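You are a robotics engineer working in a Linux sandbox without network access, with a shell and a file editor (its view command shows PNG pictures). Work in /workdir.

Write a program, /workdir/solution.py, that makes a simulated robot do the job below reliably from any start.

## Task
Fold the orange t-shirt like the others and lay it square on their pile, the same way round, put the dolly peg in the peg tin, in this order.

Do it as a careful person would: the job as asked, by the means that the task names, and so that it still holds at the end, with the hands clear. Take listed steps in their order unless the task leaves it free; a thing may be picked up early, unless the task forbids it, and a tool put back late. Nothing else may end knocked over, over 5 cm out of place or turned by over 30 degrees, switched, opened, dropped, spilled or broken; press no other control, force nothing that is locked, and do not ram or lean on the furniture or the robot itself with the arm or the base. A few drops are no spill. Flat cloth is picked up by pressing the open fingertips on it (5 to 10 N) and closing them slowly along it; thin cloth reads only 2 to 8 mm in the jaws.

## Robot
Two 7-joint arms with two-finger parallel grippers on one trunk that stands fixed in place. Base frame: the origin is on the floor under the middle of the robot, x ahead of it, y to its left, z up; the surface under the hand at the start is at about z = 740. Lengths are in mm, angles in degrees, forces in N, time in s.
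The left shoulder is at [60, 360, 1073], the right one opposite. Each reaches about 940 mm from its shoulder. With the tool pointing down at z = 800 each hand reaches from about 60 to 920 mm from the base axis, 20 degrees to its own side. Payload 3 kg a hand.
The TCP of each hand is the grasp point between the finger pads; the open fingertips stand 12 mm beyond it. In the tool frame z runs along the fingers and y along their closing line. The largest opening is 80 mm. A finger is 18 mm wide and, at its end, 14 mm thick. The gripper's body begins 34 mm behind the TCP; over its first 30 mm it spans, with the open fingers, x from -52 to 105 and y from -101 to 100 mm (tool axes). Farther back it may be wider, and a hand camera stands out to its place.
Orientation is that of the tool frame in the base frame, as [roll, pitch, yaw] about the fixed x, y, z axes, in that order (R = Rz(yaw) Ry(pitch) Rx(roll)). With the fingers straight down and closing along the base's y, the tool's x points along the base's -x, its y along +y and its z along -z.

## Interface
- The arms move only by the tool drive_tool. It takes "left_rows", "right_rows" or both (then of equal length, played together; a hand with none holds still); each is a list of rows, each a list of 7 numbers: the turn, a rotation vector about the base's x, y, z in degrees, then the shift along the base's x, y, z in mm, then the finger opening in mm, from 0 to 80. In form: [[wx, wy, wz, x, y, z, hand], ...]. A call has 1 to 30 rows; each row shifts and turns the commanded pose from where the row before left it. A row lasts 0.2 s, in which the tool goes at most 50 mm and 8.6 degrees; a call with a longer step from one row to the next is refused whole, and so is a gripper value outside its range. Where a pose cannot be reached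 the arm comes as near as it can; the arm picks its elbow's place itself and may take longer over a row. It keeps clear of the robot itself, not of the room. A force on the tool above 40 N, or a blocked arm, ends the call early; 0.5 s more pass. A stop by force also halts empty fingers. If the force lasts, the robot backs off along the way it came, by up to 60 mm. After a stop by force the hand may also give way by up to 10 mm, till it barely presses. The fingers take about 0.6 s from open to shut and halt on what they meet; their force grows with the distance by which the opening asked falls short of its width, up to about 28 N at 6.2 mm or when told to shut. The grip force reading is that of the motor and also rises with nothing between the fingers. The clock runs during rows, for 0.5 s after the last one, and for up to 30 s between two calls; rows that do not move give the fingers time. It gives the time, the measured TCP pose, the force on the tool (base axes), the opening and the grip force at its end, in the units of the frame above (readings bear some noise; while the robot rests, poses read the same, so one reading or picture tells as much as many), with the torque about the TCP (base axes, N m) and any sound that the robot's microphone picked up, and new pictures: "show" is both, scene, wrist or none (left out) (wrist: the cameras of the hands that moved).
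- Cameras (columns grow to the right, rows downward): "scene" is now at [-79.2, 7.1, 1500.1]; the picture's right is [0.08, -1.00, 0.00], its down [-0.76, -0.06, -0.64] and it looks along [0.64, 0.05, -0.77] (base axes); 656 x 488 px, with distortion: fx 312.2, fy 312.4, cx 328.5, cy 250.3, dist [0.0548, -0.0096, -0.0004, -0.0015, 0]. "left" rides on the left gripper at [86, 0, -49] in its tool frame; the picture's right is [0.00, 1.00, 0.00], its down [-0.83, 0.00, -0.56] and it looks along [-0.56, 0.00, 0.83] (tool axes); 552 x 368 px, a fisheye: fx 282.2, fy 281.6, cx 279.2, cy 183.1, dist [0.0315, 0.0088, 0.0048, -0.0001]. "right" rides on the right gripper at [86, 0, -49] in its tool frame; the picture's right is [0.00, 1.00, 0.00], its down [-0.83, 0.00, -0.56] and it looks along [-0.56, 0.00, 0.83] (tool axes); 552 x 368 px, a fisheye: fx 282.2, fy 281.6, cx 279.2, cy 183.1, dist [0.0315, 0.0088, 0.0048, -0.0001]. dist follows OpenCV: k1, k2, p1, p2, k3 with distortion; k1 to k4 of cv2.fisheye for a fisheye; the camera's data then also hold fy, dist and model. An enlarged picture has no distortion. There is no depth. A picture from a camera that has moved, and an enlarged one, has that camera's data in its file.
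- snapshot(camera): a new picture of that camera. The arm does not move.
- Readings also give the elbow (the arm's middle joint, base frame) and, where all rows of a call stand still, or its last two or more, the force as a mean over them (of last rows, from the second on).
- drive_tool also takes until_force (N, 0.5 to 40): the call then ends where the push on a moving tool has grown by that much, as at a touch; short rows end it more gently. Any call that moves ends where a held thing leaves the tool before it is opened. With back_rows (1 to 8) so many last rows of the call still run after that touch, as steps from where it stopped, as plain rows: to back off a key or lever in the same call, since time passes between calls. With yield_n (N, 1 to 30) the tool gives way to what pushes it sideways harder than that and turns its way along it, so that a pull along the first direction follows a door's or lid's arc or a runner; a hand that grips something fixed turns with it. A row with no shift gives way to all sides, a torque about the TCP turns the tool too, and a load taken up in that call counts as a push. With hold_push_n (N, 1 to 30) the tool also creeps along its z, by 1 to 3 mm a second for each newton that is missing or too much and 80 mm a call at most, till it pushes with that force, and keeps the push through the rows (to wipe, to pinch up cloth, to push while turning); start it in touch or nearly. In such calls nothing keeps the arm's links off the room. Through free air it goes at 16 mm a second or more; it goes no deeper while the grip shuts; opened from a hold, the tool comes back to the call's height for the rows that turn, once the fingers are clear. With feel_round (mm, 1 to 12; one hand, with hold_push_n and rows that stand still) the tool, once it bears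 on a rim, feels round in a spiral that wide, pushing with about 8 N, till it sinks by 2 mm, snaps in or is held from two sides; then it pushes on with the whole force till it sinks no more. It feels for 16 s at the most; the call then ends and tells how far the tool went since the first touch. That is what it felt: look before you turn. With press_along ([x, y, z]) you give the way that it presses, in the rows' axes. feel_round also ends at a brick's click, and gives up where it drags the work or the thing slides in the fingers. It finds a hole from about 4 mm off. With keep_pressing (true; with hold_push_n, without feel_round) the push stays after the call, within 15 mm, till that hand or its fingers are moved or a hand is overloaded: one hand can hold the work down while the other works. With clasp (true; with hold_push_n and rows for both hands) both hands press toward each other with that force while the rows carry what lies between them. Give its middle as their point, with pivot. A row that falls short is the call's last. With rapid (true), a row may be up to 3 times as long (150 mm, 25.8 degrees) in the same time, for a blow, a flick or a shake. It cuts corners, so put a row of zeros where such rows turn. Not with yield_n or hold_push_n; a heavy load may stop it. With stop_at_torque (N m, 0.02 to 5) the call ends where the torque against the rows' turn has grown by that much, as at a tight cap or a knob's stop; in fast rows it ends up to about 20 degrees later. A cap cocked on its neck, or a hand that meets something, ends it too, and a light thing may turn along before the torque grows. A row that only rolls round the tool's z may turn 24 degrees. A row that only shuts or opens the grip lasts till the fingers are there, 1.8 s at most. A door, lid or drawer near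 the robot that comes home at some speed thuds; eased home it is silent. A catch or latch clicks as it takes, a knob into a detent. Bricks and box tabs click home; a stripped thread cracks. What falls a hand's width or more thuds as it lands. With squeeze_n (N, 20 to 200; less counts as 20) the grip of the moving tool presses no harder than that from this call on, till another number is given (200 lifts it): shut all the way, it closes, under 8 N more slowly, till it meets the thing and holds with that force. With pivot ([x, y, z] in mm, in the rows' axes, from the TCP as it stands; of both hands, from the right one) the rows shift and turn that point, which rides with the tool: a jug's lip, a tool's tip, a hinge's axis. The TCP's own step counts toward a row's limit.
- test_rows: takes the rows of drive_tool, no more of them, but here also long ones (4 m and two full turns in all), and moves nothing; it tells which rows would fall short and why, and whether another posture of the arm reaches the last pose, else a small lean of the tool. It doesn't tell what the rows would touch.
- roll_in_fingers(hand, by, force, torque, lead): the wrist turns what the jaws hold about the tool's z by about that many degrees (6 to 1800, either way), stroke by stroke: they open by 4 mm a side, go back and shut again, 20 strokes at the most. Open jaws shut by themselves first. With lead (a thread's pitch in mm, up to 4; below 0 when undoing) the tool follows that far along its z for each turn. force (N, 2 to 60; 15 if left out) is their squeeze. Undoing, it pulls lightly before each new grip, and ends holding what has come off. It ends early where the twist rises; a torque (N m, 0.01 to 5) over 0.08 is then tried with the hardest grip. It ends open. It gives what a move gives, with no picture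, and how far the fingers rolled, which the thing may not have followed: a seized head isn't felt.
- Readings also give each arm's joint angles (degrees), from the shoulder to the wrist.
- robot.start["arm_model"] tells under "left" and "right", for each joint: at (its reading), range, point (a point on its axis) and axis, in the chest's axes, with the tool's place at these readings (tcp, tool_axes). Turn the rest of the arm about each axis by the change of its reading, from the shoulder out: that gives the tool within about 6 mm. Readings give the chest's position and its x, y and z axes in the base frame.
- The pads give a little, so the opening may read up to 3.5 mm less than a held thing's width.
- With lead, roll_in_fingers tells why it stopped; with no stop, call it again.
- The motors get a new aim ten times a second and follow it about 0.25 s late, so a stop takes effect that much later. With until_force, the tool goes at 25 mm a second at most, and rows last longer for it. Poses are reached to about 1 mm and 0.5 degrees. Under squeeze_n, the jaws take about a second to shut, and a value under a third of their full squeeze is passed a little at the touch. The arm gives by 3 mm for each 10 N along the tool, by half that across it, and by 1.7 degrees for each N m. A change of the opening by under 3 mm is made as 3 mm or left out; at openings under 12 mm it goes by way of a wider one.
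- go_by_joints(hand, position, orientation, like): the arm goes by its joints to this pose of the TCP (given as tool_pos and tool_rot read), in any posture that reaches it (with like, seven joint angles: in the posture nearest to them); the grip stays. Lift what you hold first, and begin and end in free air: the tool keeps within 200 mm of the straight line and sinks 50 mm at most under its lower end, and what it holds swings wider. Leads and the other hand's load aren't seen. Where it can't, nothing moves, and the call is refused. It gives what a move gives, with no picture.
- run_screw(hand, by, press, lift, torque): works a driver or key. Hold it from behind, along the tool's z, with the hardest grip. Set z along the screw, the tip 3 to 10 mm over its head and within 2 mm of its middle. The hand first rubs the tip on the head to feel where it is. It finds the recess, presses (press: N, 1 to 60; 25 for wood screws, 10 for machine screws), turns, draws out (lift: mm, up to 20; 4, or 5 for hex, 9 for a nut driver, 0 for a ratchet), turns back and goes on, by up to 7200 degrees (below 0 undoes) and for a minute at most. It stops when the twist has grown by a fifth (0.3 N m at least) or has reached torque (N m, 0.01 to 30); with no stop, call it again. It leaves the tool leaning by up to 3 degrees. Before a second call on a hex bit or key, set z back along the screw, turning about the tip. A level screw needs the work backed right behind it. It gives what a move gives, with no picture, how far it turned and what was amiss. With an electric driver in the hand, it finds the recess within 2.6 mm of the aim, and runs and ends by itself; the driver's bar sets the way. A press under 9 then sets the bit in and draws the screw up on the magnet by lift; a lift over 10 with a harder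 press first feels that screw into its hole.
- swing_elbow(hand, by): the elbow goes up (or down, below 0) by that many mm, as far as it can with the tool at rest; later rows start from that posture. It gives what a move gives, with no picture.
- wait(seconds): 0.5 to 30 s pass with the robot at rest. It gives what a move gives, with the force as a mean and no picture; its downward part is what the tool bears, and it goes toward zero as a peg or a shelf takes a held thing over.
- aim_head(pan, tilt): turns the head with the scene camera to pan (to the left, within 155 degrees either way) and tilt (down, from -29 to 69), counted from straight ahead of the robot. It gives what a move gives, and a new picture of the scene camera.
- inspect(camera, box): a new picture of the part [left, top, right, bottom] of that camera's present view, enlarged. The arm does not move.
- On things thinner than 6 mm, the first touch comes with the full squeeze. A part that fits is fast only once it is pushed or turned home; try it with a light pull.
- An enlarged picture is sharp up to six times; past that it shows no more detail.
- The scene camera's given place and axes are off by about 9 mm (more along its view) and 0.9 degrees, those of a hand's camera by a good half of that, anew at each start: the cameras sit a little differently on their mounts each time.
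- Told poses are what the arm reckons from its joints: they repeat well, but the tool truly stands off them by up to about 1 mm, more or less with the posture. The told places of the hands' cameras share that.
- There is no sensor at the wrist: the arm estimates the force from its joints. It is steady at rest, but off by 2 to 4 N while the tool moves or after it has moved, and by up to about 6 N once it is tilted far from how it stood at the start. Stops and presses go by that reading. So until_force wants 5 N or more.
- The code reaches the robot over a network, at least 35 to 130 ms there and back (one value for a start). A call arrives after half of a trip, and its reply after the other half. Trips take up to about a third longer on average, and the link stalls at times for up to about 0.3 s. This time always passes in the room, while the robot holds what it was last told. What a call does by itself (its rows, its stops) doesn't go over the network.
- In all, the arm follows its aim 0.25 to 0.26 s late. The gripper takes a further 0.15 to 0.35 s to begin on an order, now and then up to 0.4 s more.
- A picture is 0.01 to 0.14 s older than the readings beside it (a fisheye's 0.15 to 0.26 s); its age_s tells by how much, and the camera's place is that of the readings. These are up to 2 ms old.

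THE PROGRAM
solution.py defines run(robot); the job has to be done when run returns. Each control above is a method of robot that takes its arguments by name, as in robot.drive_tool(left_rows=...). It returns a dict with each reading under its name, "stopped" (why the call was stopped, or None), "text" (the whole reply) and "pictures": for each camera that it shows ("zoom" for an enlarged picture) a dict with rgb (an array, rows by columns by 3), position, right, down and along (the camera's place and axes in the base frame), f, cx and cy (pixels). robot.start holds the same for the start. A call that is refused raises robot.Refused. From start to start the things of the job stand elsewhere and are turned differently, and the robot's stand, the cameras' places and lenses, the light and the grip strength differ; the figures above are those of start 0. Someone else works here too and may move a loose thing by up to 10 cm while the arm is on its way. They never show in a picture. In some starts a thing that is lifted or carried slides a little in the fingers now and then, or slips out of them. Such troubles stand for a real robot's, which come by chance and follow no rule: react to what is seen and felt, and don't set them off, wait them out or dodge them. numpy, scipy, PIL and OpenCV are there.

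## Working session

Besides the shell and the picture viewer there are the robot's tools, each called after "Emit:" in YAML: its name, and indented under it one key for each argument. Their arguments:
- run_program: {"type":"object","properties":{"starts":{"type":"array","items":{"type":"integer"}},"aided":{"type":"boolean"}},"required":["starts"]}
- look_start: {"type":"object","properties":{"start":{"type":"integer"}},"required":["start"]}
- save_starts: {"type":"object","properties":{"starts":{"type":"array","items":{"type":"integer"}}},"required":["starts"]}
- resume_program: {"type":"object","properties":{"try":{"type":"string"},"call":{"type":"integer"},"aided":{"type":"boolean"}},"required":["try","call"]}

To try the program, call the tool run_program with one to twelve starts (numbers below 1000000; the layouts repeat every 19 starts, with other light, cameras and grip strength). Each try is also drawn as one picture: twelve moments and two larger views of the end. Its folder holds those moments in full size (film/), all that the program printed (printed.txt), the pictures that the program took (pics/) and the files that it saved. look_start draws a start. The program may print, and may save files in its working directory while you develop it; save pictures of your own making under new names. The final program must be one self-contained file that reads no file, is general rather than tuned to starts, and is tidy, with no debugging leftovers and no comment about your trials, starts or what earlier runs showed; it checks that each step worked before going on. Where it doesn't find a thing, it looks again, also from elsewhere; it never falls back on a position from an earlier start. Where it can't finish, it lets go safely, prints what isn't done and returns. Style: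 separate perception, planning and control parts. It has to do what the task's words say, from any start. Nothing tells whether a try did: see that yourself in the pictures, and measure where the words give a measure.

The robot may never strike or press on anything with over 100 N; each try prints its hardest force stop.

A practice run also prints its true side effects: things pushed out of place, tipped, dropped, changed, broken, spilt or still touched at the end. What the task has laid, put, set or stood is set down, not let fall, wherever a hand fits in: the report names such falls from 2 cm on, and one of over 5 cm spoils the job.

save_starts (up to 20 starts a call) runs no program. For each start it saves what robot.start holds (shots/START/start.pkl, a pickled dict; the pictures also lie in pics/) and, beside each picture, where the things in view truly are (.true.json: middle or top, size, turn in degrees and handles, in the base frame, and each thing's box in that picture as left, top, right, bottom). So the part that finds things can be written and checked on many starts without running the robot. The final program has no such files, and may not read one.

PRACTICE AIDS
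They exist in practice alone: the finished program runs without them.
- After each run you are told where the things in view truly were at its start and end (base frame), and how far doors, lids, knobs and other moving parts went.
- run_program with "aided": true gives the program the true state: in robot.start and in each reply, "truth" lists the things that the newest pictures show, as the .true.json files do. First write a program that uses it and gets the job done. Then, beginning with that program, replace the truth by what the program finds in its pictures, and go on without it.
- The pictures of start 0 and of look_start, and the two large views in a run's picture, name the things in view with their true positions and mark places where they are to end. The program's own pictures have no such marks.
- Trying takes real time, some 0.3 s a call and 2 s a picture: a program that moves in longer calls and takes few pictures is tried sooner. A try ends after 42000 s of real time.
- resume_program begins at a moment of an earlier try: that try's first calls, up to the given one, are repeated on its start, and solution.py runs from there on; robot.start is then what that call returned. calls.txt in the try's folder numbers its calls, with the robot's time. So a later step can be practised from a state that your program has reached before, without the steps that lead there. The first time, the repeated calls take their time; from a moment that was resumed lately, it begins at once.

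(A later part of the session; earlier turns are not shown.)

```bash
cd /workdir; cat src/c2_fold.py; cat src/e2_fold.py
```

```text
Flap = namedtuple('Flap', 'edge target arch')
FLAP_DEPTH = 24.0
# How far within the pile's width the creases lie: they spread later, and the upper half is to cover the hem.
SLEEVE_INSET, HEM_INSET = 7.0, 10.0


def sleeve_end(points, beyond):
    """Where the sleeve reaches out farthest, in points along and out from the shirt's middle."""
    along, out = points.T
    return points[np.argmax(out - 2 * np.maximum(np.abs(along - 112) - 20, 0) - 1e3 * (out < beyond))]


def plan_flap(outline, frame, side, half_width, flat):
    """What is to be turned onto the shirt's back next on one side: the hem's corner, the sleeve or nothing.

    Flat is the outline, in the shirt's frame, from before any of it was turned over.
    """
    points = frame.from_table(outline) * (1, side)
    along, out = points.T
    hem = along[np.abs(out) < 60].max(initial=0)
    if out[along > hem - 70].max(initial=0) > half_width + 20:
        corner = points[np.argmax(along + out)]
        tip = points[np.argmax(out - 5 * np.abs(along - corner[0] + 22))]
        place, reach, crease = hem - 22, HEM[1], half_width - HEM_INSET
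    elif out[along < 200].max(initial=0) > half_width + 30:
        tip = sleeve_end(points, half_width + 28)
        place, reach = sleeve_end(flat * (1, side), half_width + 28)
        place, reach, crease = max(place, tip[0]) - 24, min(reach, tip[1] + 35, CUFF[1] + 3), half_width - SLEEVE_INSET
    else:
        return None
    swing = reach - FLAP_DEPTH - crease
    target = frame.to_table((place, side * (crease - swing)))
    return Flap(Edge(frame.to_table(tip * (1, side)), frame.angle - 90 * side), target, 0.65 * swing)


def plan_arch(first, last, arch, count=7):
    """A way over half an ellipse."""
    return [first + (last - first) * (1 - cos) / 2 + (0, 0, arch * sin, 0, 0, 0)
            for cos, sin in unit(np.linspace(0, 180, count + 1)[1:]).T]


def plan_flap_hand(flap, depth, swivel, table, yaws):
    """The hand that turns a flap over most easily, its pinch and the pose at which it lets go; or None."""
    options = []
    for hand in HANDS:
        pinch = plan_pinch(hand, flap.edge, depth, table, yaws[hand], swivel)
        if pinch:
            inward = unit(flap.edge.inward)
            turn = wrap(heading(pinch.slide) - flap.edge.inward)
            target = flap.target - (depth - FLAP_DEPTH + 0.15 * abs(turn)) * inward
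            wanted = make_pose(target, TABLE + 38, pinch.pose[3] - turn, 10 * inward)
            last = plan_letting_go(hand, wanted, table)
            options.append((pinch.cost + 1.5 * length(last - wanted), hand, pinch, last))
    return cheapest(options) if options else None


def shoulder_edges(strip):
    """The edges beside the collar of a shirt whose sides are folded in, the left one first."""
    along, across = strip.frame.from_table(strip.outline).T
    edges = []
    for side in (1, -1):
        y = side * (reach_out(strip.outline, strip.frame, along.min() + 40, side) - 20)
        edges.append(Edge(strip.frame.to_table((along[np.abs(across - y) < 3].min(), y)), strip.frame.angle))
    return sorted(edges, key=lambda edge: -edge.point[1])


def plan_halving(strip, collar, offset, poses, table, pull=60.0, beyond=40.0):
    """The hands' ways: they pull the shirt toward its collar, then carry the shoulders over to just beyond the hem.

    The collar is to end by that offset to the left of the hem's middle.
    """
    frame = strip.frame
    places = {hand: frame.from_table(pose[:2]) for hand, pose in poses.items()}
    hem_middle = np.mean([side * reach_out(strip.outline, frame, strip.size[0] / 2 - 30, side) for side in (1, -1)])
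    between = np.mean(list(places.values()), 0)[1]
    aside = hem_middle + offset - np.clip(frame.from_table(collar)[1], between - 12, between + 12)
    ways = {hand: [] for hand in HANDS}
    for share, z in ((0, 45), (0.07, 85), (0.25, 140), (0.51, 180), (0.77, 140), (0.96, 75), (1, 38)):
        level = {hand: make_pose(frame.to_table((x - pull + share * (beyond - 2 * x), y + share * aside)),
                                 TABLE + z, poses[hand][3]) for hand, (x, y) in places.items()}
        for hand, pose in parted(level, 58.0 - 40.0 * share, lean=3.0).items():
            ways[hand].append(plan_letting_go(hand, pose, table))
    return ways


def plan_drawing_up(first, shirt, pile, side):
    """The way on which a hand lifts the folded shirt's edge over the pile and draws the rest up after it."""
    end = pile.to_table(shirt.from_table(first[:2]) - (0, 13 * side))
    yaw, way = first[3] + wrap(pile.angle - shirt.angle), length(first[:2] - end)
    return [make_pose(end + (first[:2] - end) * left / way, PILE_TOP + z, yaw)
            for left, z in ((way + 10, 28), (way - 5, 86), (68, 86), (12, 54), (0, 30))]


def plan_squaring(shirt, before, pile, side):
    """Where to press and how to push a corner at the fold, to give the shirt on the pile the shape it had before."""
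    diagonal = unit(135 * side)
    want, have = (outline[np.argsort(outline @ diagonal)[-15:]].mean(0)
                  for outline in (before.frame.from_table(before.outline), pile.from_table(shirt.outline)))
    return pile.to_table(have - 36 * diagonal), turned(np.clip(want - have, (-30, -7), (30, 7)), pile.angle)


def clears_rim(pose, tin):
    """Whether the fingers are both within the tin or both outside it, and the hand's body keeps off it."""
    beyond, body = tin.beyond(fingertips(pose, PEG_OPENING)[:, :2]), in_base(pose, BODY)
    return (beyond.min() > 3 or beyond.max() < -5) and np.all(tin.beyond(body[body[:, 2] < TIN_RIM + 6, :2]) > 10)


def plan_peg_grips(hand, peg, tin, table):
    """The poses in which a hand can hold a peg that lies so, by how the peg then sits in the fingers."""
    grips = {}
    for along, flip, pitch in itertools.product((0, -24, 24), (0, 180), range(-30, 31, 6)):
        spot = peg.to_table((along, 0))
        floor, yaw = TIN_FLOOR if tin.beyond(spot) < 0 else TABLE, within_wrist(hand, spot, peg.angle + flip)
        for roll in (0, -6, 6, -12, 12, -18, 18):
            lean, height = turned((pitch, roll), peg.angle), 13.5 + 0.4 * abs(roll) + 0.08 * abs(pitch)
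            pose = make_pose(spot + (height - PEG_WIDTH / 2) * np.radians(lean), floor + height, yaw, lean)
            if in_reach(hand, pose) and clears_rim(pose, tin) and is_clear(pose, PEG_OPENING, table):
                twist = abs(yaw - yaw_middle(hand, pose))
                grips[along, flip, pitch] = abs(along) + abs(pitch) / 2 + 2 * abs(roll) + 0.03 * twist, pose
                break
    return grips


def room_for_peg(points, tin, table):
    return np.minimum(table.room(points), tin.beyond(points))


def peg_places(peg, tin, table):
    """Where the peg may be set down, with costs: in the tin, or on the table where both hands get at it."""
    for flip, turn in itertools.product((0, 180), (-15, 0, 15)):
        yield abs(turn), Frame(tin.frame.origin, tin.frame.angle + flip + turn)
    points = Grid((350, -400), (800, 400), 20.0).points.reshape(-1, 2)
    reach = np.max([length(points - SHOULDER[hand][:2]) for hand in HANDS], 0)
    room = room_for_peg(points, tin, table)
    cost = 3 * np.maximum(150 - room, 0) + np.maximum(reach - 720, 0) + 0.1 * length(points - peg.origin)
    spot = points[np.argmin(cost)]
    if length(spot - peg.origin) > 40:
        for angle in range(0, 360, 30):
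            yield 50 + 0.1 * abs(wrap(angle - peg.angle)), Frame(spot, angle)


def plan_peg_move(peg, tin, table):
    """A hand and its poses to take the peg and to set it down; or None."""
    options = []
    for hand in HANDS:
        takes = plan_peg_grips(hand, peg, tin, table)
        for extra, place in peg_places(peg, tin, table) if takes else ():
            options += [(extra + cost + takes[sit][0], hand, takes[sit][1], pose)
                        for sit, (cost, pose) in plan_peg_grips(hand, place, tin, table).items() if sit in takes]
    return cheapest(options) if options else None


def plan_peg_shove(peg, tin, table):
    """A hand and its first and last poses to push the peg by an end, out from beside what keeps the fingers off it."""
    options = []
    for end, turn, aside in itertools.product((0, 180), range(-24, 25, 8), (4, -4, 9, -9)):
        line = Frame(peg.origin - PEG_LENGTH / 2 * unit(peg.angle + end), peg.angle + end + turn)
        away = line.angle + np.copysign(90, aside)
        ahead = np.minimum(room_for_peg(line.to_table(np.linspace((90, 0), (210, 0), 5)), tin, table), 60).mean()
        for hand, flip, lean in itertools.product(HANDS, (0, 180), (20, 15, 6)):
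            way = [make_pose(point, TABLE + 17, within_wrist(hand, line.origin, away + flip), lean * unit(away))
                   for point in line.to_table(np.linspace((-28, aside), (80, aside), 3))]
            room = room_for_peg(np.vstack([fingertips(pose, 0.0) for pose in way])[:, :2], tin, table).min()
            if room > -10 and all(in_reach(hand, pose) and is_clear(pose, 0.0, table, margin=-10.0) for pose in way):
                cost = abs(turn) + 2 * abs(aside) - lean / 2 - 4 * min(room, -3) - ahead
                options.append((cost, hand, way[0], way[-1]))
    if not options:
        raise Setback('no hand gets at both the peg and its tin')
    return cheapest(options)


def plan_peg_way(hand, first, last, table):
    """A low way from over one pose to over another: round what stands on the table, or else over it."""
    def ends(pose):
        return pose[:2] + np.outer((-1, 0, 1), PEG_LENGTH / 2 * unit(pose[3]))

    def lifted(pose):
        blocked = table.clearance(ends(pose), tall=True).min() < 15
        return at_height(pose, pose[2] + (THING_HEIGHT + 10 if blocked else 38))

    def cost(pose):
        possible = in_reach(hand, pose) and is_clear(pose, PEG_WIDTH, table)
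        return 3 * max(80 - table.room(ends(pose)).min(), 0) + (0 if possible else 300)

    shares, aside = np.linspace(0, 1, 14), make_pose(unit(heading(last - first) + 90), 0.0, 0.0)
    options = []
    for bend, peak in itertools.product(range(-200, 201, 25), (0.25, 0.5, 0.75)):
        way = [lifted(first + share * (last - first) + np.interp(share, (0, peak, 1), (0, bend, 0)) * aside)
               for share in shares]
        options.append((abs(bend) + sum(map(cost, way)), way))
    return cheapest(options)[0]
class Folding:
    """Folds the spread shirt to the size of those on the pile: both sides onto its back, then in half."""

    def __init__(self, bench, pile):
        self.bench, self.arms, self.eyes, self.table = bench, bench.arms, bench.eyes, bench.table
        self.pile = pile

    def run(self, cloth, frame):
        """Gives the frame of the folded shirt, with x toward its collar."""
        strip, collar = self.fold_sides(cloth, frame)
        if np.any(np.abs(strip.size - (SHIRT_LENGTH, self.pile.size[1])) > 30) or strip.fullness < 0.79:
            raise Setback("the shirt's sides are not folded in straight")
        self.halve(strip, collar)
        return Frame(strip.frame.to_table((strip.size[0] / 3, 0)), strip.frame.angle)

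    def fold_sides(self, cloth, frame):
        """Turn both sides onto the back, first the one whose sleeve is spread less; gives the strip and its collar."""
        half_width, flat = self.pile.size[1] / 2, frame.from_table(cloth.outline)
        first = -1 if flat[:, 1].max() > 25 - flat[:, 1].min() else 1
        for side, other_half in ((first, HEM[1] - 4), (-first, half_width - HEM_INSET + 3)):
            for _ in range(4):
                skew = side * (other_half - reach_out(cloth.outline, frame, 370, -side))
                frame = Frame(frame.origin, frame.angle + heading((370, skew)))
                flap = plan_flap(cloth.outline, frame, side, half_width, flat)
                if not flap:
                    break
                with self.bench.trying():
                    self.turn_over(flap)
                cloth = Cloth(self.eyes.look('right', frame.to_table((SHIRT_LENGTH / 2, 0)), 280, TABLE + 8))
                collar, miss = find_collar(cloth.outline, frame)
                if miss > 8:
                    raise Setback('the shirt has been dragged out of shape')
                frame = Frame(collar.origin, frame.angle)
        return Slab(cloth.outline, frame.angle), frame.origin

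    def turn_over(self, flap):
        yaws = {hand: self.arms.pose(hand)[3] for hand in HANDS}
        plans = (plan_flap_hand(flap, FLAP_DEPTH + deeper, swivel, self.table, yaws)
                 for swivel, depths in ((60, (0, 8, 16, 26, 38)), (90, (16, 26, 38, 50))) for deeper in depths)
        for hand, pinch, last in itertools.islice(filter(None, plans), 3):
            self.arms.pinch({hand: pinch}, thickness=2)
            if self.arms.holds(hand):
                self.arms.carry({hand: plan_arch(self.arms.pose(hand), last, flap.arch)})
                self.arms.release({hand: flap.edge.inward}, width=25.0)
                return
        raise Setback('a side of the shirt could not be pinched')

    def halve(self, strip, collar):
        """Carry the shoulders over to the hem, a little away from the pile: the upper half slides toward it later."""
        edges = shoulder_edges(strip)
        for room in (1.4 * ARM_ROOM, 1.9 * ARM_ROOM):
            with self.bench.trying():
                plans = (plan_two_pinches(edges, self.table, swivel, room, width=44.0, tilt=4.0) for swivel in (0, 30))
                self.arms.pinch_both(next(filter(None, plans), []), thickness=3)
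                break
            self.arms.travel({})
        else:
            raise Setback("the shirt's shoulders could not be pinched")
        offset = 9 * np.sign(self.pile.frame.from_table(strip.frame.origin)[1])
        self.arms.carry(plan_halving(strip, collar, offset, self.arms.poses(), self.table))
        self.arms.release(dict.fromkeys(HANDS, strip.frame.angle), width=25.0)


class Stacking:
    """Slides the folded shirt beside the pile, draws it up onto the pile by its edge and squares it there."""

    GAP, ALL_LAYERS = 100.0, 5.8

    def __init__(self, bench):
        self.bench, self.arms, self.eyes, self.table = bench, bench.arms, bench.eyes, bench.table
        point = self.table.find_pile()
        self.hand = 'left' if point[1] > 0 else 'right'
        self.pile = self.look_at_pile(point)

    def look_at_pile(self, point):
        sight = self.eyes.look(self.hand, point, 230, PILE_TOP - 4, height=440)
        return Slab(find_blob(sight.green, sight.grid, (25e3, 7e4), 'the pile of shirts')).collar_first()

    def look_at_shirt(self, frame, floor):
        """The folded shirt near a frame: its cloth and its shape."""
        cloth = Cloth(self.eyes.look(self.hand, frame.origin, 200, floor + 14, height=440))
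        return cloth, Slab(cloth.outline, frame.angle)

    def judge(self, cloth, shirt, slack, on_pile=False):
        """The pile's top looks a little smaller than the pile is, and a shirt gets wider as it is drawn onto it."""
        faults = faults_of_fold(cloth, shirt, self.pile.size + ((9, 7) if on_pile else (11, 0)), slack)
        if faults:
            raise Setback('the shirt is not folded neatly: ' + ', '.join(faults))
        return shirt

    def run(self, frame, slack):
        shirt = self.judge(*self.look_at_shirt(frame, TABLE), 1.0)
        self.pile = pile = self.look_at_pile(self.pile.frame.origin)
        side = np.sign(pile.frame.from_table(shirt.frame.origin)[1])
        beside = Frame(pile.frame.to_table((0, side * (pile.size[1] + self.GAP))), pile.frame.angle)
        for depth in (44, 54, 62):
            shirt = self.judge(*self.bring_to(beside, shirt), slack)
            if self.draw_up(shirt, side, depth):
                return self.square(shirt, -side, min(slack + 0.5, 1.0))
            shirt = self.look_at_shirt(shirt.frame, TABLE)[1]
        raise Setback('the folded shirt could not be pinched through all its layers')

    def bring_to(self, goal, shirt):
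        """Slide the shirt over the table till it lies near a frame; gives how it is last seen."""
        for _ in range(3):
            turn = np.clip(wrap(goal.angle - shirt.frame.angle), -100, 100)
            then = Frame(goal.origin, shirt.frame.angle + turn)
            first, last = (frame.to_table((-12, 0)) for frame in (shirt.frame, then))
            self.push(first, last - first, shirt.frame.angle + 90, turn, TABLE, jaws=OPEN, force=8, step=20)
            cloth, shirt = self.look_at_shirt(then, TABLE)
            off = [*goal.from_table(shirt.frame.origin), wrap(shirt.frame.angle - goal.angle)]
            if np.all(np.abs(off) < (12, 25, 4)):
                break
        return cloth, shirt

    def square(self, before, pinched, slack):
        """Smooth the side that was pinched, push lagging corners into place and see that the shirt lies neatly."""
        pile = self.pile.frame
        cloth, shirt = self.look_at_shirt(pile, PILE_TOP)
        for side, least in ((pinched, 0), (-pinched, 12), (pinched, 12)):
            spot, shift = plan_squaring(shirt, before, pile, side)
            if length(shift) >= least:
                way = heading(shift)
                self.push(spot, shift + 3 * unit(way), way, 0.0, PILE_TOP, jaws=20.0, force=6, step=8)
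                cloth, shirt = self.look_at_shirt(pile, PILE_TOP)
        if edge_offset(self.judge(cloth, shirt, slack, on_pile=True), self.pile) > 24:
            raise Setback('the shirt does not lie square on the pile')

    def push(self, spot, shift, across, turn, floor, jaws, force, step):
        """Press the fingers on the folded shirt, side by side across a direction, and shift and turn them."""
        arms, hand = self.arms, self.hand
        middle = (yaw_middle(hand, spot) + yaw_middle(hand, spot + shift) - turn) / 2
        yaw = middle + wrap(across - middle, 180)
        arms.jaws[hand] = jaws
        arms.travel({hand: eased(hand, make_pose(spot, floor + 27, yaw))})
        arms.drive({hand: [[0.0] * 6 + [jaws]] * 8}, hold_push_n=force)
        arms.follow({hand: [eased(hand, make_pose(spot + shift, min(arms.pose(hand)[2], floor + 21), yaw + turn))]},
                    step=step, rest=1, hold_push_n=force)

    def draw_up(self, shirt, side, depth):
        """Pinch the side that faces the pile and, if all layers are in the fingers, draw the shirt onto the pile."""
        hand, frame = self.hand, shirt.frame
        spot = frame.to_table((-8, -side * (reach_out(shirt.outline, frame, -8, -side) - depth)))
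        closing = frame.angle + 90 * side
        self.arms.pinch({hand: plan_upright_pinch(hand, spot, closing, width=depth + 16.0, tilt=7.5)}, thickness=6)
        whole = self.arms.opening(hand) > self.ALL_LAYERS
        if whole:
            self.arms.carry({hand: plan_drawing_up(self.arms.pose(hand), frame, self.pile.frame, side)}, step=30)
        self.arms.release({hand: closing + 180}, width=40.0)
        return whole


class PegPutting:
    """Puts the dolly peg in its tin."""

    def __init__(self, bench):
        self.bench, self.arms, self.eyes, self.table = bench, bench.arms, bench.eyes, bench.table

    def run(self):
        for attempt in range(4):
            with self.bench.trying():
                if attempt:
                    self.table = self.eyes.survey()
                return self.work()
        raise Setback('the dolly peg is not in its tin')

    def work(self):
        """Move the peg till it is seen lying in the tin."""
        peg_place = tin_place = self.table.find_tin()
        with suppress(Setback):
            peg_place = self.table.find_peg()
        for _ in range(10):
            tin, peg = self.look_at_tin(tin_place), self.search(peg_place, tin_place)
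            if lies_in(peg, tin):
                return
            self.table.leave_out(peg.corners((PEG_LENGTH + 40, PEG_WIDTH + 40)), tin.frame.corners(tin.size + 60))
            move = plan_peg_move(peg, tin, self.table)
            hand, first, last = move or plan_peg_shove(peg, tin, self.table)
            with self.bench.trying():
                if move:
                    self.take(hand, first)
                    self.bring(hand, first, last, tin)
                else:
                    self.shove(hand, first, last)
            peg_place, tin_place = self.arms.pose(hand)[:2], tin.frame.origin
        raise Setback('the dolly peg does not come to lie in its tin')

    def search(self, *likely):
        """The peg as seen from right above: at one of the likely places, or else anywhere on the table."""
        others = Grid((390, -650), (800, 600), 200.0).points
        others = sorted(others[self.table.inset(others) > 0], key=lambda point: length(point - likely[0]))
        for place in (*likely, *others):
            with self.bench.trying():
                peg = self.look_at_peg(place)
                return peg if length(peg.origin - place) < 70 else self.look_at_peg(peg.origin)
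        raise Setback('the dolly peg is nowhere on the table')

    def look(self, point, z):
        sight = self.eyes.look('left' if point[1] > 0 else 'right', point, 190, z, height=380)
        self.table.update(sight)
        return sight

    def look_at_tin(self, point):
        sight = self.look(point, TIN_RIM)
        return Slab(find_blob(sight.yellow, sight.grid, (6e3, 4e4), 'the peg tin'))

    def look_at_peg(self, point):
        sight = self.look(point, TABLE + PEG_WIDTH / 2)
        masks = [sight.wood & (sight.greenness < limit) for limit in (0.13, 0.10, 0.08)]
        return find_peg(masks, sight.bare | sight.yellow, sight.grid)

    def shove(self, hand, first, last):
        """Bring the nearly shut fingers down along their length, push with them and draw them back up."""
        back = np.r_[-65 * tool_axes(first)[:, 2], np.zeros(3)]
        self.arms.jaws[hand] = 4.0
        self.arms.travel({hand: first + back})
        self.arms.follow({hand: [first, last]}, step=6, until_force=8)
        self.arms.follow({hand: [self.arms.pose(hand) + back]})

    def take(self, hand, pose):
        self.arms.jaws[hand] = PEG_OPENING
        self.arms.travel({hand: at_height(pose, pose[2] + 34)})
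        self.arms.follow({hand: [pose]}, step=6, until_force=8)
        self.arms.jaws[hand] = 0.0
        self.arms.drive({hand: [[0.0] * 7]})
        if abs(self.arms.opening(hand) - PEG_WIDTH) > 7:
            self.open_and_rise(hand)
            raise Setback('the fingers have missed the peg')

    def bring(self, hand, first, last, tin):
        """Carry the peg to a pose and set it down; if that is in the tin and the tin has gone, carry it back."""
        self.arms.carry({hand: plan_peg_way(hand, first, last, self.table)})
        if tin.beyond(last[:2]) < 0:
            if not is_in_place(tin, self.eyes.glance(hand, tin.frame.origin, 130, TIN_RIM)):
                first, last = last, first
                self.arms.carry({hand: plan_peg_way(hand, first, last, self.table)})
        self.arms.follow({hand: [last]}, step=6, until_force=6)
        self.open_and_rise(hand)

    def open_and_rise(self, hand):
        self.arms.jaws[hand] = PEG_OPENING
        self.arms.drive({hand: [[0, 0, 0, 0, 0, up, PEG_OPENING] for up in (0, 0, 20, 45)]})


def put_shirt_on_pile(bench):
    """Spread, fold and stack the shirt; whenever the outcome is not neat, begin again from where it lies."""
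    stacking, spreading = Stacking(bench), Spreading(bench)
    with bench.trying():
        spreading.open_up(bench.table.find_shirt())
    for attempt in range(12):
        with bench.trying():
            return stacking.run(Folding(bench, stacking.pile).run(*spreading.run()), slack=min(0.2 * attempt, 1.0))
        if bench.arms.reading['t'] > PATIENCE:
            break
    raise Setback('the orange shirt does not lie neatly folded on the pile')


def run(robot):
    try:
        bench = Bench(robot)
    except Setback as setback:
        print(f'Not done: neither the shirt nor the peg, because {setback}')
        return
    for step in (put_shirt_on_pile, lambda bench: PegPutting(bench).run()):
        try:
            step(bench)
        except Setback as setback:
            bench.let_go()
            print(f'Not done: {setback}')
            with suppress(Setback):
                bench.table = bench.eyes.survey()
    with suppress(Setback):
        bench.arms.travel({})
```

```bash
cd /workdir; cat src/a_common.py src/d1_arms.py src/e1_unfold.py
```

```text
"""Fold the orange t-shirt, lay it on the pile of folded shirts, then put the dolly peg in its tin.

Lengths are in mm and angles in degrees, in the base frame. A hand's pose is the vector
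[x, y, z, yaw, lean_x, lean_y]: the fingers point down, turned by yaw, and the top of the
hand leans toward (lean_x, lean_y) by that vector's length.
"""
import itertools
from collections import namedtuple
from contextlib import contextmanager, suppress

import cv2
import numpy as np
from scipy import ndimage, optimize, stats
from scipy.spatial.transform import Rotation

TABLE = 740.0
PILE_TOP, TIN_FLOOR, TIN_RIM = TABLE + 42.0, TABLE + 4.0, TABLE + 30.0
PEG_LENGTH, PEG_WIDTH, PEG_OPENING = 100.0, 16.0, 32.0
HANDS = ('left', 'right')
SIDE = {'left': 1.0, 'right': -1.0}
OTHER = {'left': 'right', 'right': 'left'}
DOWN = np.diag([-1.0, 1.0, -1.0])
OPEN = 80.0
# After so many seconds the shirt is not begun anew.
PATIENCE = 5400.0
# The hands' cameras: place and axes in the tool frame, and their pictures in pixels.
CAMERA = np.array([86.0, 0.0, -49.0])
CAMERA_AXES = np.array([[0.0, 1.0, 0.0], [-0.83, 0.0, -0.56], [-0.56, 0.0, 0.83]])
PICTURE_SIZE, FOCAL_LENGTH, OVEREXPOSED = np.array([552, 368]), 282.0, 240.0


class Setback(Exception):
    """A step did not work; the job lets go, looks again and goes on from what it sees."""


def unit(angle):
    return np.array([np.cos(np.radians(angle)), np.sin(np.radians(angle))])


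def heading(vector):
    return np.degrees(np.arctan2(vector[1], vector[0]))


def wrap(angle, period=360.0):
    return (angle + period / 2) % period - period / 2


def length(vectors):
    return np.linalg.norm(vectors, axis=-1)


def turned(points, angle):
    c, s = unit(angle)
    return np.asarray(points, float) @ np.array([[c, s], [-s, c]])


def cheapest(options):
    """Of tuples that begin with a cost, the rest of the one that costs least."""
    return min(options, key=lambda option: option[0])[1:]


def make_pose(point, z, yaw, lean=(0.0, 0.0)):
    return np.array([point[0], point[1], z, yaw, lean[0], lean[1]], float)


def at_height(pose, z):
    return make_pose(pose, z, pose[3], pose[4:])


def tool_axes(pose):
    lean = Rotation.from_rotvec([-pose[5], pose[4], 0.0], degrees=True)
    return (lean * Rotation.from_euler('z', pose[3], degrees=True)).as_matrix() @ DOWN


class Frame(namedtuple('Frame', 'origin angle')):
    """A place and a direction on the table."""

    def to_table(self, points):
        return self.origin + turned(points, self.angle)

    def from_table(self, points):
        return turned(np.asarray(points) - self.origin, -self.angle)

    def corners(self, size):
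        return self.to_table(np.array([(1, 1), (1, -1), (-1, -1), (-1, 1)]) * size / 2)


# ======================================================================================
# Control
# ======================================================================================

class Arms:
    """Moves the hands through poses and works their fingers."""

    def __init__(self, robot):
        self.robot, self.reading = robot, robot.start
        self.jaws = dict.fromkeys(HANDS, OPEN)

    def pose(self, hand):
        point = np.array(self.reading[hand + '_tool_pos'], float)
        axes = Rotation.from_euler('xyz', self.reading[hand + '_tool_rot'], degrees=True).as_matrix()
        up = -axes[:, 2]
        pose = make_pose(point, point[2], 0.0, unit(heading(up)) * heading((up[2], length(up[:2]))))
        pose[3] = within_wrist(hand, point, -heading(tool_axes(pose).T @ axes[:, 0]))
        return pose

    def poses(self):
        return {hand: self.pose(hand) for hand in HANDS}

    def opening(self, hand):
        return self.reading[hand + '_opening']

    def holds(self, hand):
        return self.jaws[hand] == 0 and self.opening(hand) > 0.6

    def drive(self, steps, **options):
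        """Play each hand's steps (turn, shift and opening); to run into something unasked is a setback."""
        for first in range(0, len(next(iter(steps.values()))), 30):
            rows = {hand + '_rows': np.array(steps[hand][first:first + 30], float).tolist() for hand in steps}
            try:
                self.reading = self.robot.drive_tool(**rows, **options)
            except self.robot.Refused as refusal:
                raise Setback(f'a move was refused: {refusal}') from refusal
            if self.reading['stopped']:
                if 'until_force' in options or 'left the tool' in self.reading['stopped']:
                    return
                raise Setback(self.reading['stopped'])

    def follow(self, ways, step=45.0, rest=0, **options):
        """Move the hands together, each through its list of poses."""
        now = {hand: self.pose(hand) for hand in ways}
        steps = {hand: [] for hand in ways}
        for goals in zip(*ways.values()):
            changes = {hand: goal - now[hand] for hand, goal in zip(ways, goals)}
            count = 1 + int(max(max(length(d[:3]) / step, length(d[3:]) / 7.0) for d in changes.values()))
            for hand, _ in itertools.product(ways, range(count)):
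                then = now[hand] + changes[hand] / count
                turn = Rotation.from_matrix(tool_axes(then) @ tool_axes(now[hand]).T).as_rotvec(degrees=True)
                steps[hand].append([*turn, *(then - now[hand])[:3], self.jaws[hand]])
                now[hand] = then
        self.drive({hand: steps[hand] + [[0.0] * 6 + [self.jaws[hand]]] * rest for hand in ways}, **options)

    def are_at(self, goals, tolerance):
        return all(length((self.pose(hand) - goal)[:3]) < tolerance for hand, goal in goals.items())

    def carry(self, ways, **options):
        """Follow the ways to their ends with something in each hand, and see that it is still there."""
        for _ in range(4):
            ways = {hand: [eased(hand, pose) for pose in way] for hand, way in ways.items()}
            self.follow(ways, **options)
            if not all(map(self.holds, ways)):
                raise Setback('what was held has slipped out of the fingers')
            if 'until_force' in options or self.are_at({hand: way[-1] for hand, way in ways.items()}, 15.0):
                return
            ways = plan_going_on(ways, self.poses())
        raise Setback('a hand does not get to its place')

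    def rise(self, hands, z):
        poses = {hand: eased(hand, at_height(self.pose(hand), z)) for hand in hands if self.pose(hand)[2] < z - 10}
        if len(poses) == 2:
            poses = parted(poses, 70.0, shift=10.0)
        if poses:
            self.follow({hand: [pose] for hand, pose in poses.items()})

    def swing(self, hand, pose):
        """Take a hand through free air by its joints, which also brings its elbow back up."""
        angles = Rotation.from_matrix(tool_axes(pose)).as_euler('xyz', degrees=True)
        try:
            self.reading = self.robot.go_by_joints(hand=hand, position=pose[:3].tolist(), orientation=angles.tolist(),
                                                   like=[float(angle) for angle in posture(hand, pose)[0]])
        except self.robot.Refused:
            self.follow({hand: [eased(hand, between) for between in np.linspace(self.pose(hand), pose, 6)]})
        if self.reading['stopped']:
            raise Setback(self.reading['stopped'])

    def travel(self, goals, **options):
        """Bring empty hands to poses, over all that stands on the table; an idle hand makes way."""
        places = {hand: PARKING[hand] for hand in HANDS if not self.holds(hand)}
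        places.update(goals)
        above = {hand: eased(hand, at_height(pose, max(pose[2], TRAVEL_Z))) for hand, pose in places.items()
                 if length(at_height(pose - self.pose(hand), 0)) > 60}
        if len(above) == 2:
            above = parted(above, 70.0, shift=10.0)
        self.rise(above, TRAVEL_Z)
        self.rise(places, HOP_Z)
        for hand in sorted(above, key=lambda hand: -arm_gap({hand: above[hand], OTHER[hand]: self.pose(OTHER[hand])})):
            self.swing(hand, above[hand])
        if goals:
            self.follow({hand: [eased(hand, at_height(goal, max(goal[2], z))) for z in (HOP_Z, 0)]
                         for hand, goal in goals.items()}, **options)
        for _ in range(3):
            if self.are_at(goals, 12.0):
                return
            self.follow({hand: [goal] for hand, goal in goals.items()}, **options)
        raise Setback('a hand does not get to its place')

    def pinch(self, pinches, thickness=0.0):
        """Press the open fingers on the cloth and shut them along it."""
        self.jaws.update({hand: pinch.width for hand, pinch in pinches.items()})
        self.travel({hand: at_height(pinch.pose, pinch.pose[2] + 50 + thickness) for hand, pinch in pinches.items()})
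        self.follow({hand: [at_height(pinch.pose, pinch.pose[2] + 6 + thickness)] for hand, pinch in pinches.items()},
                    step=6, until_force=12)
        self.jaws.update(dict.fromkeys(pinches, 0.0))
        self.drive({hand: [[0.0] * 6 + [pinch.width]] * int(4 + thickness / 3)
                    + [[0, 0, 0, *pinch.slide / 5, 0, pinch.width * left / 5] for left in (4, 3, 2, 1, 0)]
                    + [[0.0] * 7] for hand, pinch in pinches.items()}, hold_push_n=7)
        if max(map(self.opening, pinches)) > 4:
            self.drive({hand: [[0.0] * 7] * 2 for hand in pinches}, hold_push_n=7)

    def pinch_both(self, plans, thickness=0.0):
        """Try pairs of pinches till both hands hold the cloth."""
        for pinches in plans:
            self.pinch({hand: pinch for hand, pinch in pinches.items() if not self.holds(hand)}, thickness=thickness)
            if all(map(self.holds, HANDS)):
                return
        raise Setback('the shirt could not be pinched with both hands')

    def release(self, directions, width=28.0):
        """Open the fingers a little and draw them off the cloth, each hand in its direction."""
        self.jaws.update(dict.fromkeys(directions, width))
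        self.drive({hand: [[0.0] * 6 + [width]] for hand in directions})
        self.follow({hand: [eased(hand, self.pose(hand) + make_pose(on * unit(direction), up, 0.0))
                            for on, up in ((12, 4), (24, 24), (24, 68))] for hand, direction in directions.items()})


class Eyes:
    """Takes pictures with the hands' cameras."""

    # Camera places from which the two hands survey the table: x, y to the hand's side, height, yaw, lean.
    SURVEY = ((330, 280, 400, 40, 0), (430, 300, 480, 0, 24), (500, 500, 520, 90, 24),
              (640, 420, 420, 130, 12), (600, 290, 580, 175, 24))

    def __init__(self, arms):
        self.arms = arms
        self.mounts, self.table_tints = {}, {}

    def survey(self):
        """Look over the whole table from several places; this also tells how the cameras sit."""
        shots = {hand: [] for hand in HANDS}
        self.arms.jaws = dict.fromkeys(HANDS, OPEN)
        for x, y, height, yaw, lean in self.SURVEY:
            self.arms.travel({hand: camera_pose((x, y * side), height, -yaw * side, lean)
                              for hand, side in SIDE.items()}, rest=2, show='wrist')
            for hand in HANDS:
                shots[hand].append((self.arms.reading['pictures'][hand], self.arms.pose(hand)))
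        sights = []
        for hand in HANDS:
            self.mounts[hand] = find_mount(shots[hand])
            views = [View(picture, pose, self.mounts[hand]) for picture, pose in shots[hand]]
            if hand not in self.table_tints:
                self.table_tints[hand] = find_table_tint(views)
            sights += [Sight(view, self.table_tints[hand], TableMap.GRID, TABLE) for view in views]
        return TableMap(sights)

    def look(self, hand, point, radius, z, height=520.0):
        """An enlarged picture of the surroundings of a point, taken from above and laid on the level z."""
        self.arms.jaws[hand] = OPEN
        self.arms.travel({hand: plan_look(hand, point, height, self.arms.pose(hand)[3])})
        return self.glance(hand, point, radius, z)

    def glance(self, hand, point, radius, z):
        """The same from where the hand is."""
        pose, mount = self.arms.pose(hand), self.mounts[hand]
        picture = self.arms.robot.inspect(camera=hand, box=picture_box(pose, point, radius))['pictures']['zoom']
        grid = Grid(point - 1.2 * radius, point + 1.2 * radius, 1.0)
        return Sight(View(picture, pose, mount), self.table_tints[hand], grid, z)


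class Bench:
    """What all steps share: the robot, the map of the table and the lane where there is room to work."""

    def __init__(self, robot):
        self.arms = Arms(robot)
        self.eyes = Eyes(self.arms)
        self.table = self.eyes.survey()
        self.lane = plan_lane(self.table)

    @contextmanager
    def trying(self):
        """After a setback within this block the hands are emptied and the job goes on below it."""
        try:
            yield
        except Setback as setback:
            print(f'Setback: {setback}')
            self.let_go()

    def let_go(self):
        """Set down in the lane whatever the hands hold, and lift them off."""
        arms = self.arms
        poses = {hand: arms.pose(hand) for hand in HANDS if arms.holds(hand)}
        if poses:
            middle = np.mean(list(poses.values()), 0)
            shift = self.lane.to_table((300, 0)) - middle[:2]
            if middle[2] > TABLE + 45:
                with suppress(Setback):
                    arms.travel({})
                ways = {hand: [make_pose(pose[:2] + share * shift, z, pose[3], pose[4:])
                               for share, z in ((0, max(pose[2], HOP_Z)), (1, HOP_Z), (1, TABLE + 38))]
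                        for hand, pose in poses.items()}
                with suppress(Setback):
                    arms.carry({hand: plan_setting_down(hand, way, self.table) for hand, way in ways.items()})
            with suppress(Setback):
                arms.release(dict.fromkeys(poses, self.lane.angle), width=50.0)
        arms.jaws = dict.fromkeys(HANDS, 50.0)


class Spreading:
    """Takes the shirt out of its heap and lays it flat and face down along the lane."""

    HOLD_Z = TABLE + 480.0

    def __init__(self, bench):
        self.bench, self.arms, self.eyes, self.table = bench, bench.arms, bench.eyes, bench.table
        self.finder = LieFinder()

    @property
    def lane(self):
        return self.bench.lane

    def open_up(self, heap):
        self.fetch(heap)
        self.hang_by_far_ends(self.look(), away_from(self.lane.to_table((400, 40))))

    def run(self):
        """Gives the spread cloth and its frame, which runs from the collar to the hem."""
        layings, sides, kinds = 0, itertools.cycle((-60, 70, 180)), itertools.cycle(((CUFF, HEM), (HEM, CUFF)))
        for allowed in np.linspace(0.06, 0.085, 12):
            with self.bench.trying():
                cloth = self.look()
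                lie, misfit = self.finder.fit(cloth, creased=False)
                if misfit < allowed and not cloth.print_shows and abs(wrap(lie.angle + 180 - self.lane.angle)) < 20:
                    collar = collar_of(cloth, lie)[0].origin
                    return cloth, Frame(collar, heading((lie.x, lie.y) - collar))
                if misfit > 0.06:
                    creased = self.finder.fit(cloth, creased=True)
                    lie, misfit = creased if creased[1] < misfit - 0.015 else (lie, misfit)
                layings += 1
                if not (misfit < 0.14 and layings <= 3 and self.lay_again(cloth, lie)):
                    layings = 0
                    if misfit < 0.1:
                        cost = near_corners(*(corners_of(cloth, lie, kind) for kind in next(kinds)))
                    else:
                        cost = away_from(cloth.middle - 600 * unit(self.lane.angle + next(sides)))
                    self.hang_by_far_ends(cloth, cost)
        raise Setback('the shirt does not come to lie flat')

    def look(self):
        """The shirt in the lane; if it lies elsewhere it is fetched first."""
        middle = self.lane.to_table((SHIRT_LENGTH / 2, 0))
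        for _ in range(3):
            sight = self.eyes.look('right', middle, 330, TABLE + 5)
            self.table.update(sight)
            self.bench.lane = plan_lane(self.table)
            with suppress(Setback):
                cloth = Cloth(sight)
                if length(cloth.middle - middle) < 200:
                    return cloth
            self.fetch(self.eyes.survey().find_shirt())
        raise Setback('the shirt does not come to lie in the lane')

    def lay_again(self, cloth, lie):
        """Lift the shirt by its shoulders or its hem and lay it on its front, with its collar toward the robot."""
        for holds, away in ((shoulder_holds, False), (hem_holds, True)):
            pairs = holds(cloth, lie)
            if print_may_be_covered(cloth, lie):
                pairs += [pair[::-1] for pair in pairs]
            for left, right in pairs:
                turn = wrap(heading(left.point - right.point) - 90 - self.lane.angle)
                plans = abs(turn) < 110 and plan_two_pinches((left, right), self.table, swivel=45)
                if plans:
                    self.arms.pinch_both(plans)
                    self.lay(away)
                    return True
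        return False

    def grab(self, hand, point):
        """Take the heap by its top; cloth that lies flat or on the pile is pinched in its middle or at a corner."""
        for attempt in range(5):
            cloth = Cloth(self.eyes.look(hand, point, 200, TABLE + 50, height=400))
            point = cloth.middle if attempt == 0 else cloth.innermost()
            pose = eased(hand, make_pose(point, TABLE + 56, 0.0))
            floor = PILE_TOP if length(point - self.table.find_pile()) < 115 else TABLE
            if floor == TABLE and attempt < 2:
                self.arms.jaws[hand] = 40.0
                self.arms.travel({hand: pose})
                self.arms.jaws[hand] = 0.0
                self.arms.follow({hand: [pose]}, rest=1)
            else:
                pinch = Pinch(pose, np.zeros(2), 40.0 + 10 * attempt, 0.0)
                if floor == PILE_TOP and attempt < 4:
                    tip = cloth.tips(away_from(point + 300 * unit(45 + 90 * attempt)))[0]
                    pinch = plan_upright_pinch(hand, tip.point + 50 * unit(tip.inward), tip.inward, width=66.0, tilt=5)
                self.arms.pinch({hand: pinch._replace(pose=at_height(pinch.pose, floor + 12))}, thickness=45)
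            if self.arms.holds(hand):
                return
        raise Setback('the shirt could not be picked up')

    def fetch(self, point):
        """Lift the shirt with one hand and draw it out along the lane."""
        hand = 'left' if point[1] + self.lane.to_table((200, 0))[1] > 0 else 'right'
        self.grab(hand, point)
        first, last = (make_pose(self.lane.to_table((along, 40)), TABLE + z, self.lane.angle - 90)
                       for along, z in ((-20, 440), (380, 55)))
        self.arms.carry({hand: [at_height(self.arms.pose(hand), TABLE + 440), first]}, rest=2)
        self.arms.carry({hand: plan_drawing(first, last)})
        self.arms.release({hand: self.lane.angle}, width=60.0)

    def take_tip(self, hand, cloth, cost):
        pinches = (plan_pinch(hand, tip, depth, self.table, self.arms.pose(hand)[3], swivel=90)
                   for tip in cloth.tips(cost) for depth in (28, 40))
        for pinch in itertools.islice(filter(None, pinches), 6):
            self.arms.pinch({hand: pinch}, thickness=2)
            if self.arms.holds(hand):
                return
        raise Setback('no tip of the shirt could be pinched')

    def hang_by_far_ends(self, cloth, cost):
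        """Hang the shirt from a tip in the right hand, draw it out, take its other end with the left and lay it."""
        self.take_tip('right', cloth, cost)
        pose = self.arms.pose('right')
        first, last = plan_drawing_out(self.lane, pose[3])
        self.arms.carry({'right': [at_height(pose, TABLE + 200), first]}, rest=3)
        self.arms.carry({'right': plan_drawing(first, last)})
        cloth = Cloth(self.eyes.look('left', self.lane.to_table((220, 90)), 240, TABLE + 8, height=420))
        self.take_tip('left', cloth, away_from(last[:2]))
        self.lay(away=True)

    def stretch(self, along):
        """Lift the shirt with both hands and pull it taut between them; gives the pair of poses at that span."""
        poses = self.arms.poses()
        across = (poses['left'] - poses['right'])[:2]
        turn = wrap(self.lane.angle + 90 - heading(across))
        pair = Pair(self.lane, {hand: poses[hand][3] + turn for hand in HANDS}, max(length(across) - 15, 190.0))
        lifted, held = pair.at(max(along, 140), TABLE + 270), pair.at(along, self.HOLD_Z)
        self.arms.carry({hand: [at_height(poses[hand], poses[hand][2] + 70), lifted[hand], held[hand]]
                         for hand in HANDS})
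        self.arms.carry({hand: [pose] for hand, pose in pair._replace(span=520).at(along, self.HOLD_Z).items()},
                        step=6, until_force=5)
        return pair._replace(span=length((self.arms.pose('left') - self.arms.pose('right'))[:2]) - 18)

    def lay(self, away):
        """Lay the shirt down with both hands while going away from the robot or toward it."""
        first, last = plan_laying_away(self.stretch(40), self.table) if away else plan_laying_toward(self.stretch(250))
        ways = {hand: plan_drawing(first[hand], plan_letting_go(hand, last[hand], self.table)) for hand in HANDS}
        self.arms.carry({hand: plan_setting_down(hand, way, self.table) for hand, way in ways.items()})
        self.arms.release(dict.fromkeys(HANDS, self.lane.angle + (0 if away else 180)))
```

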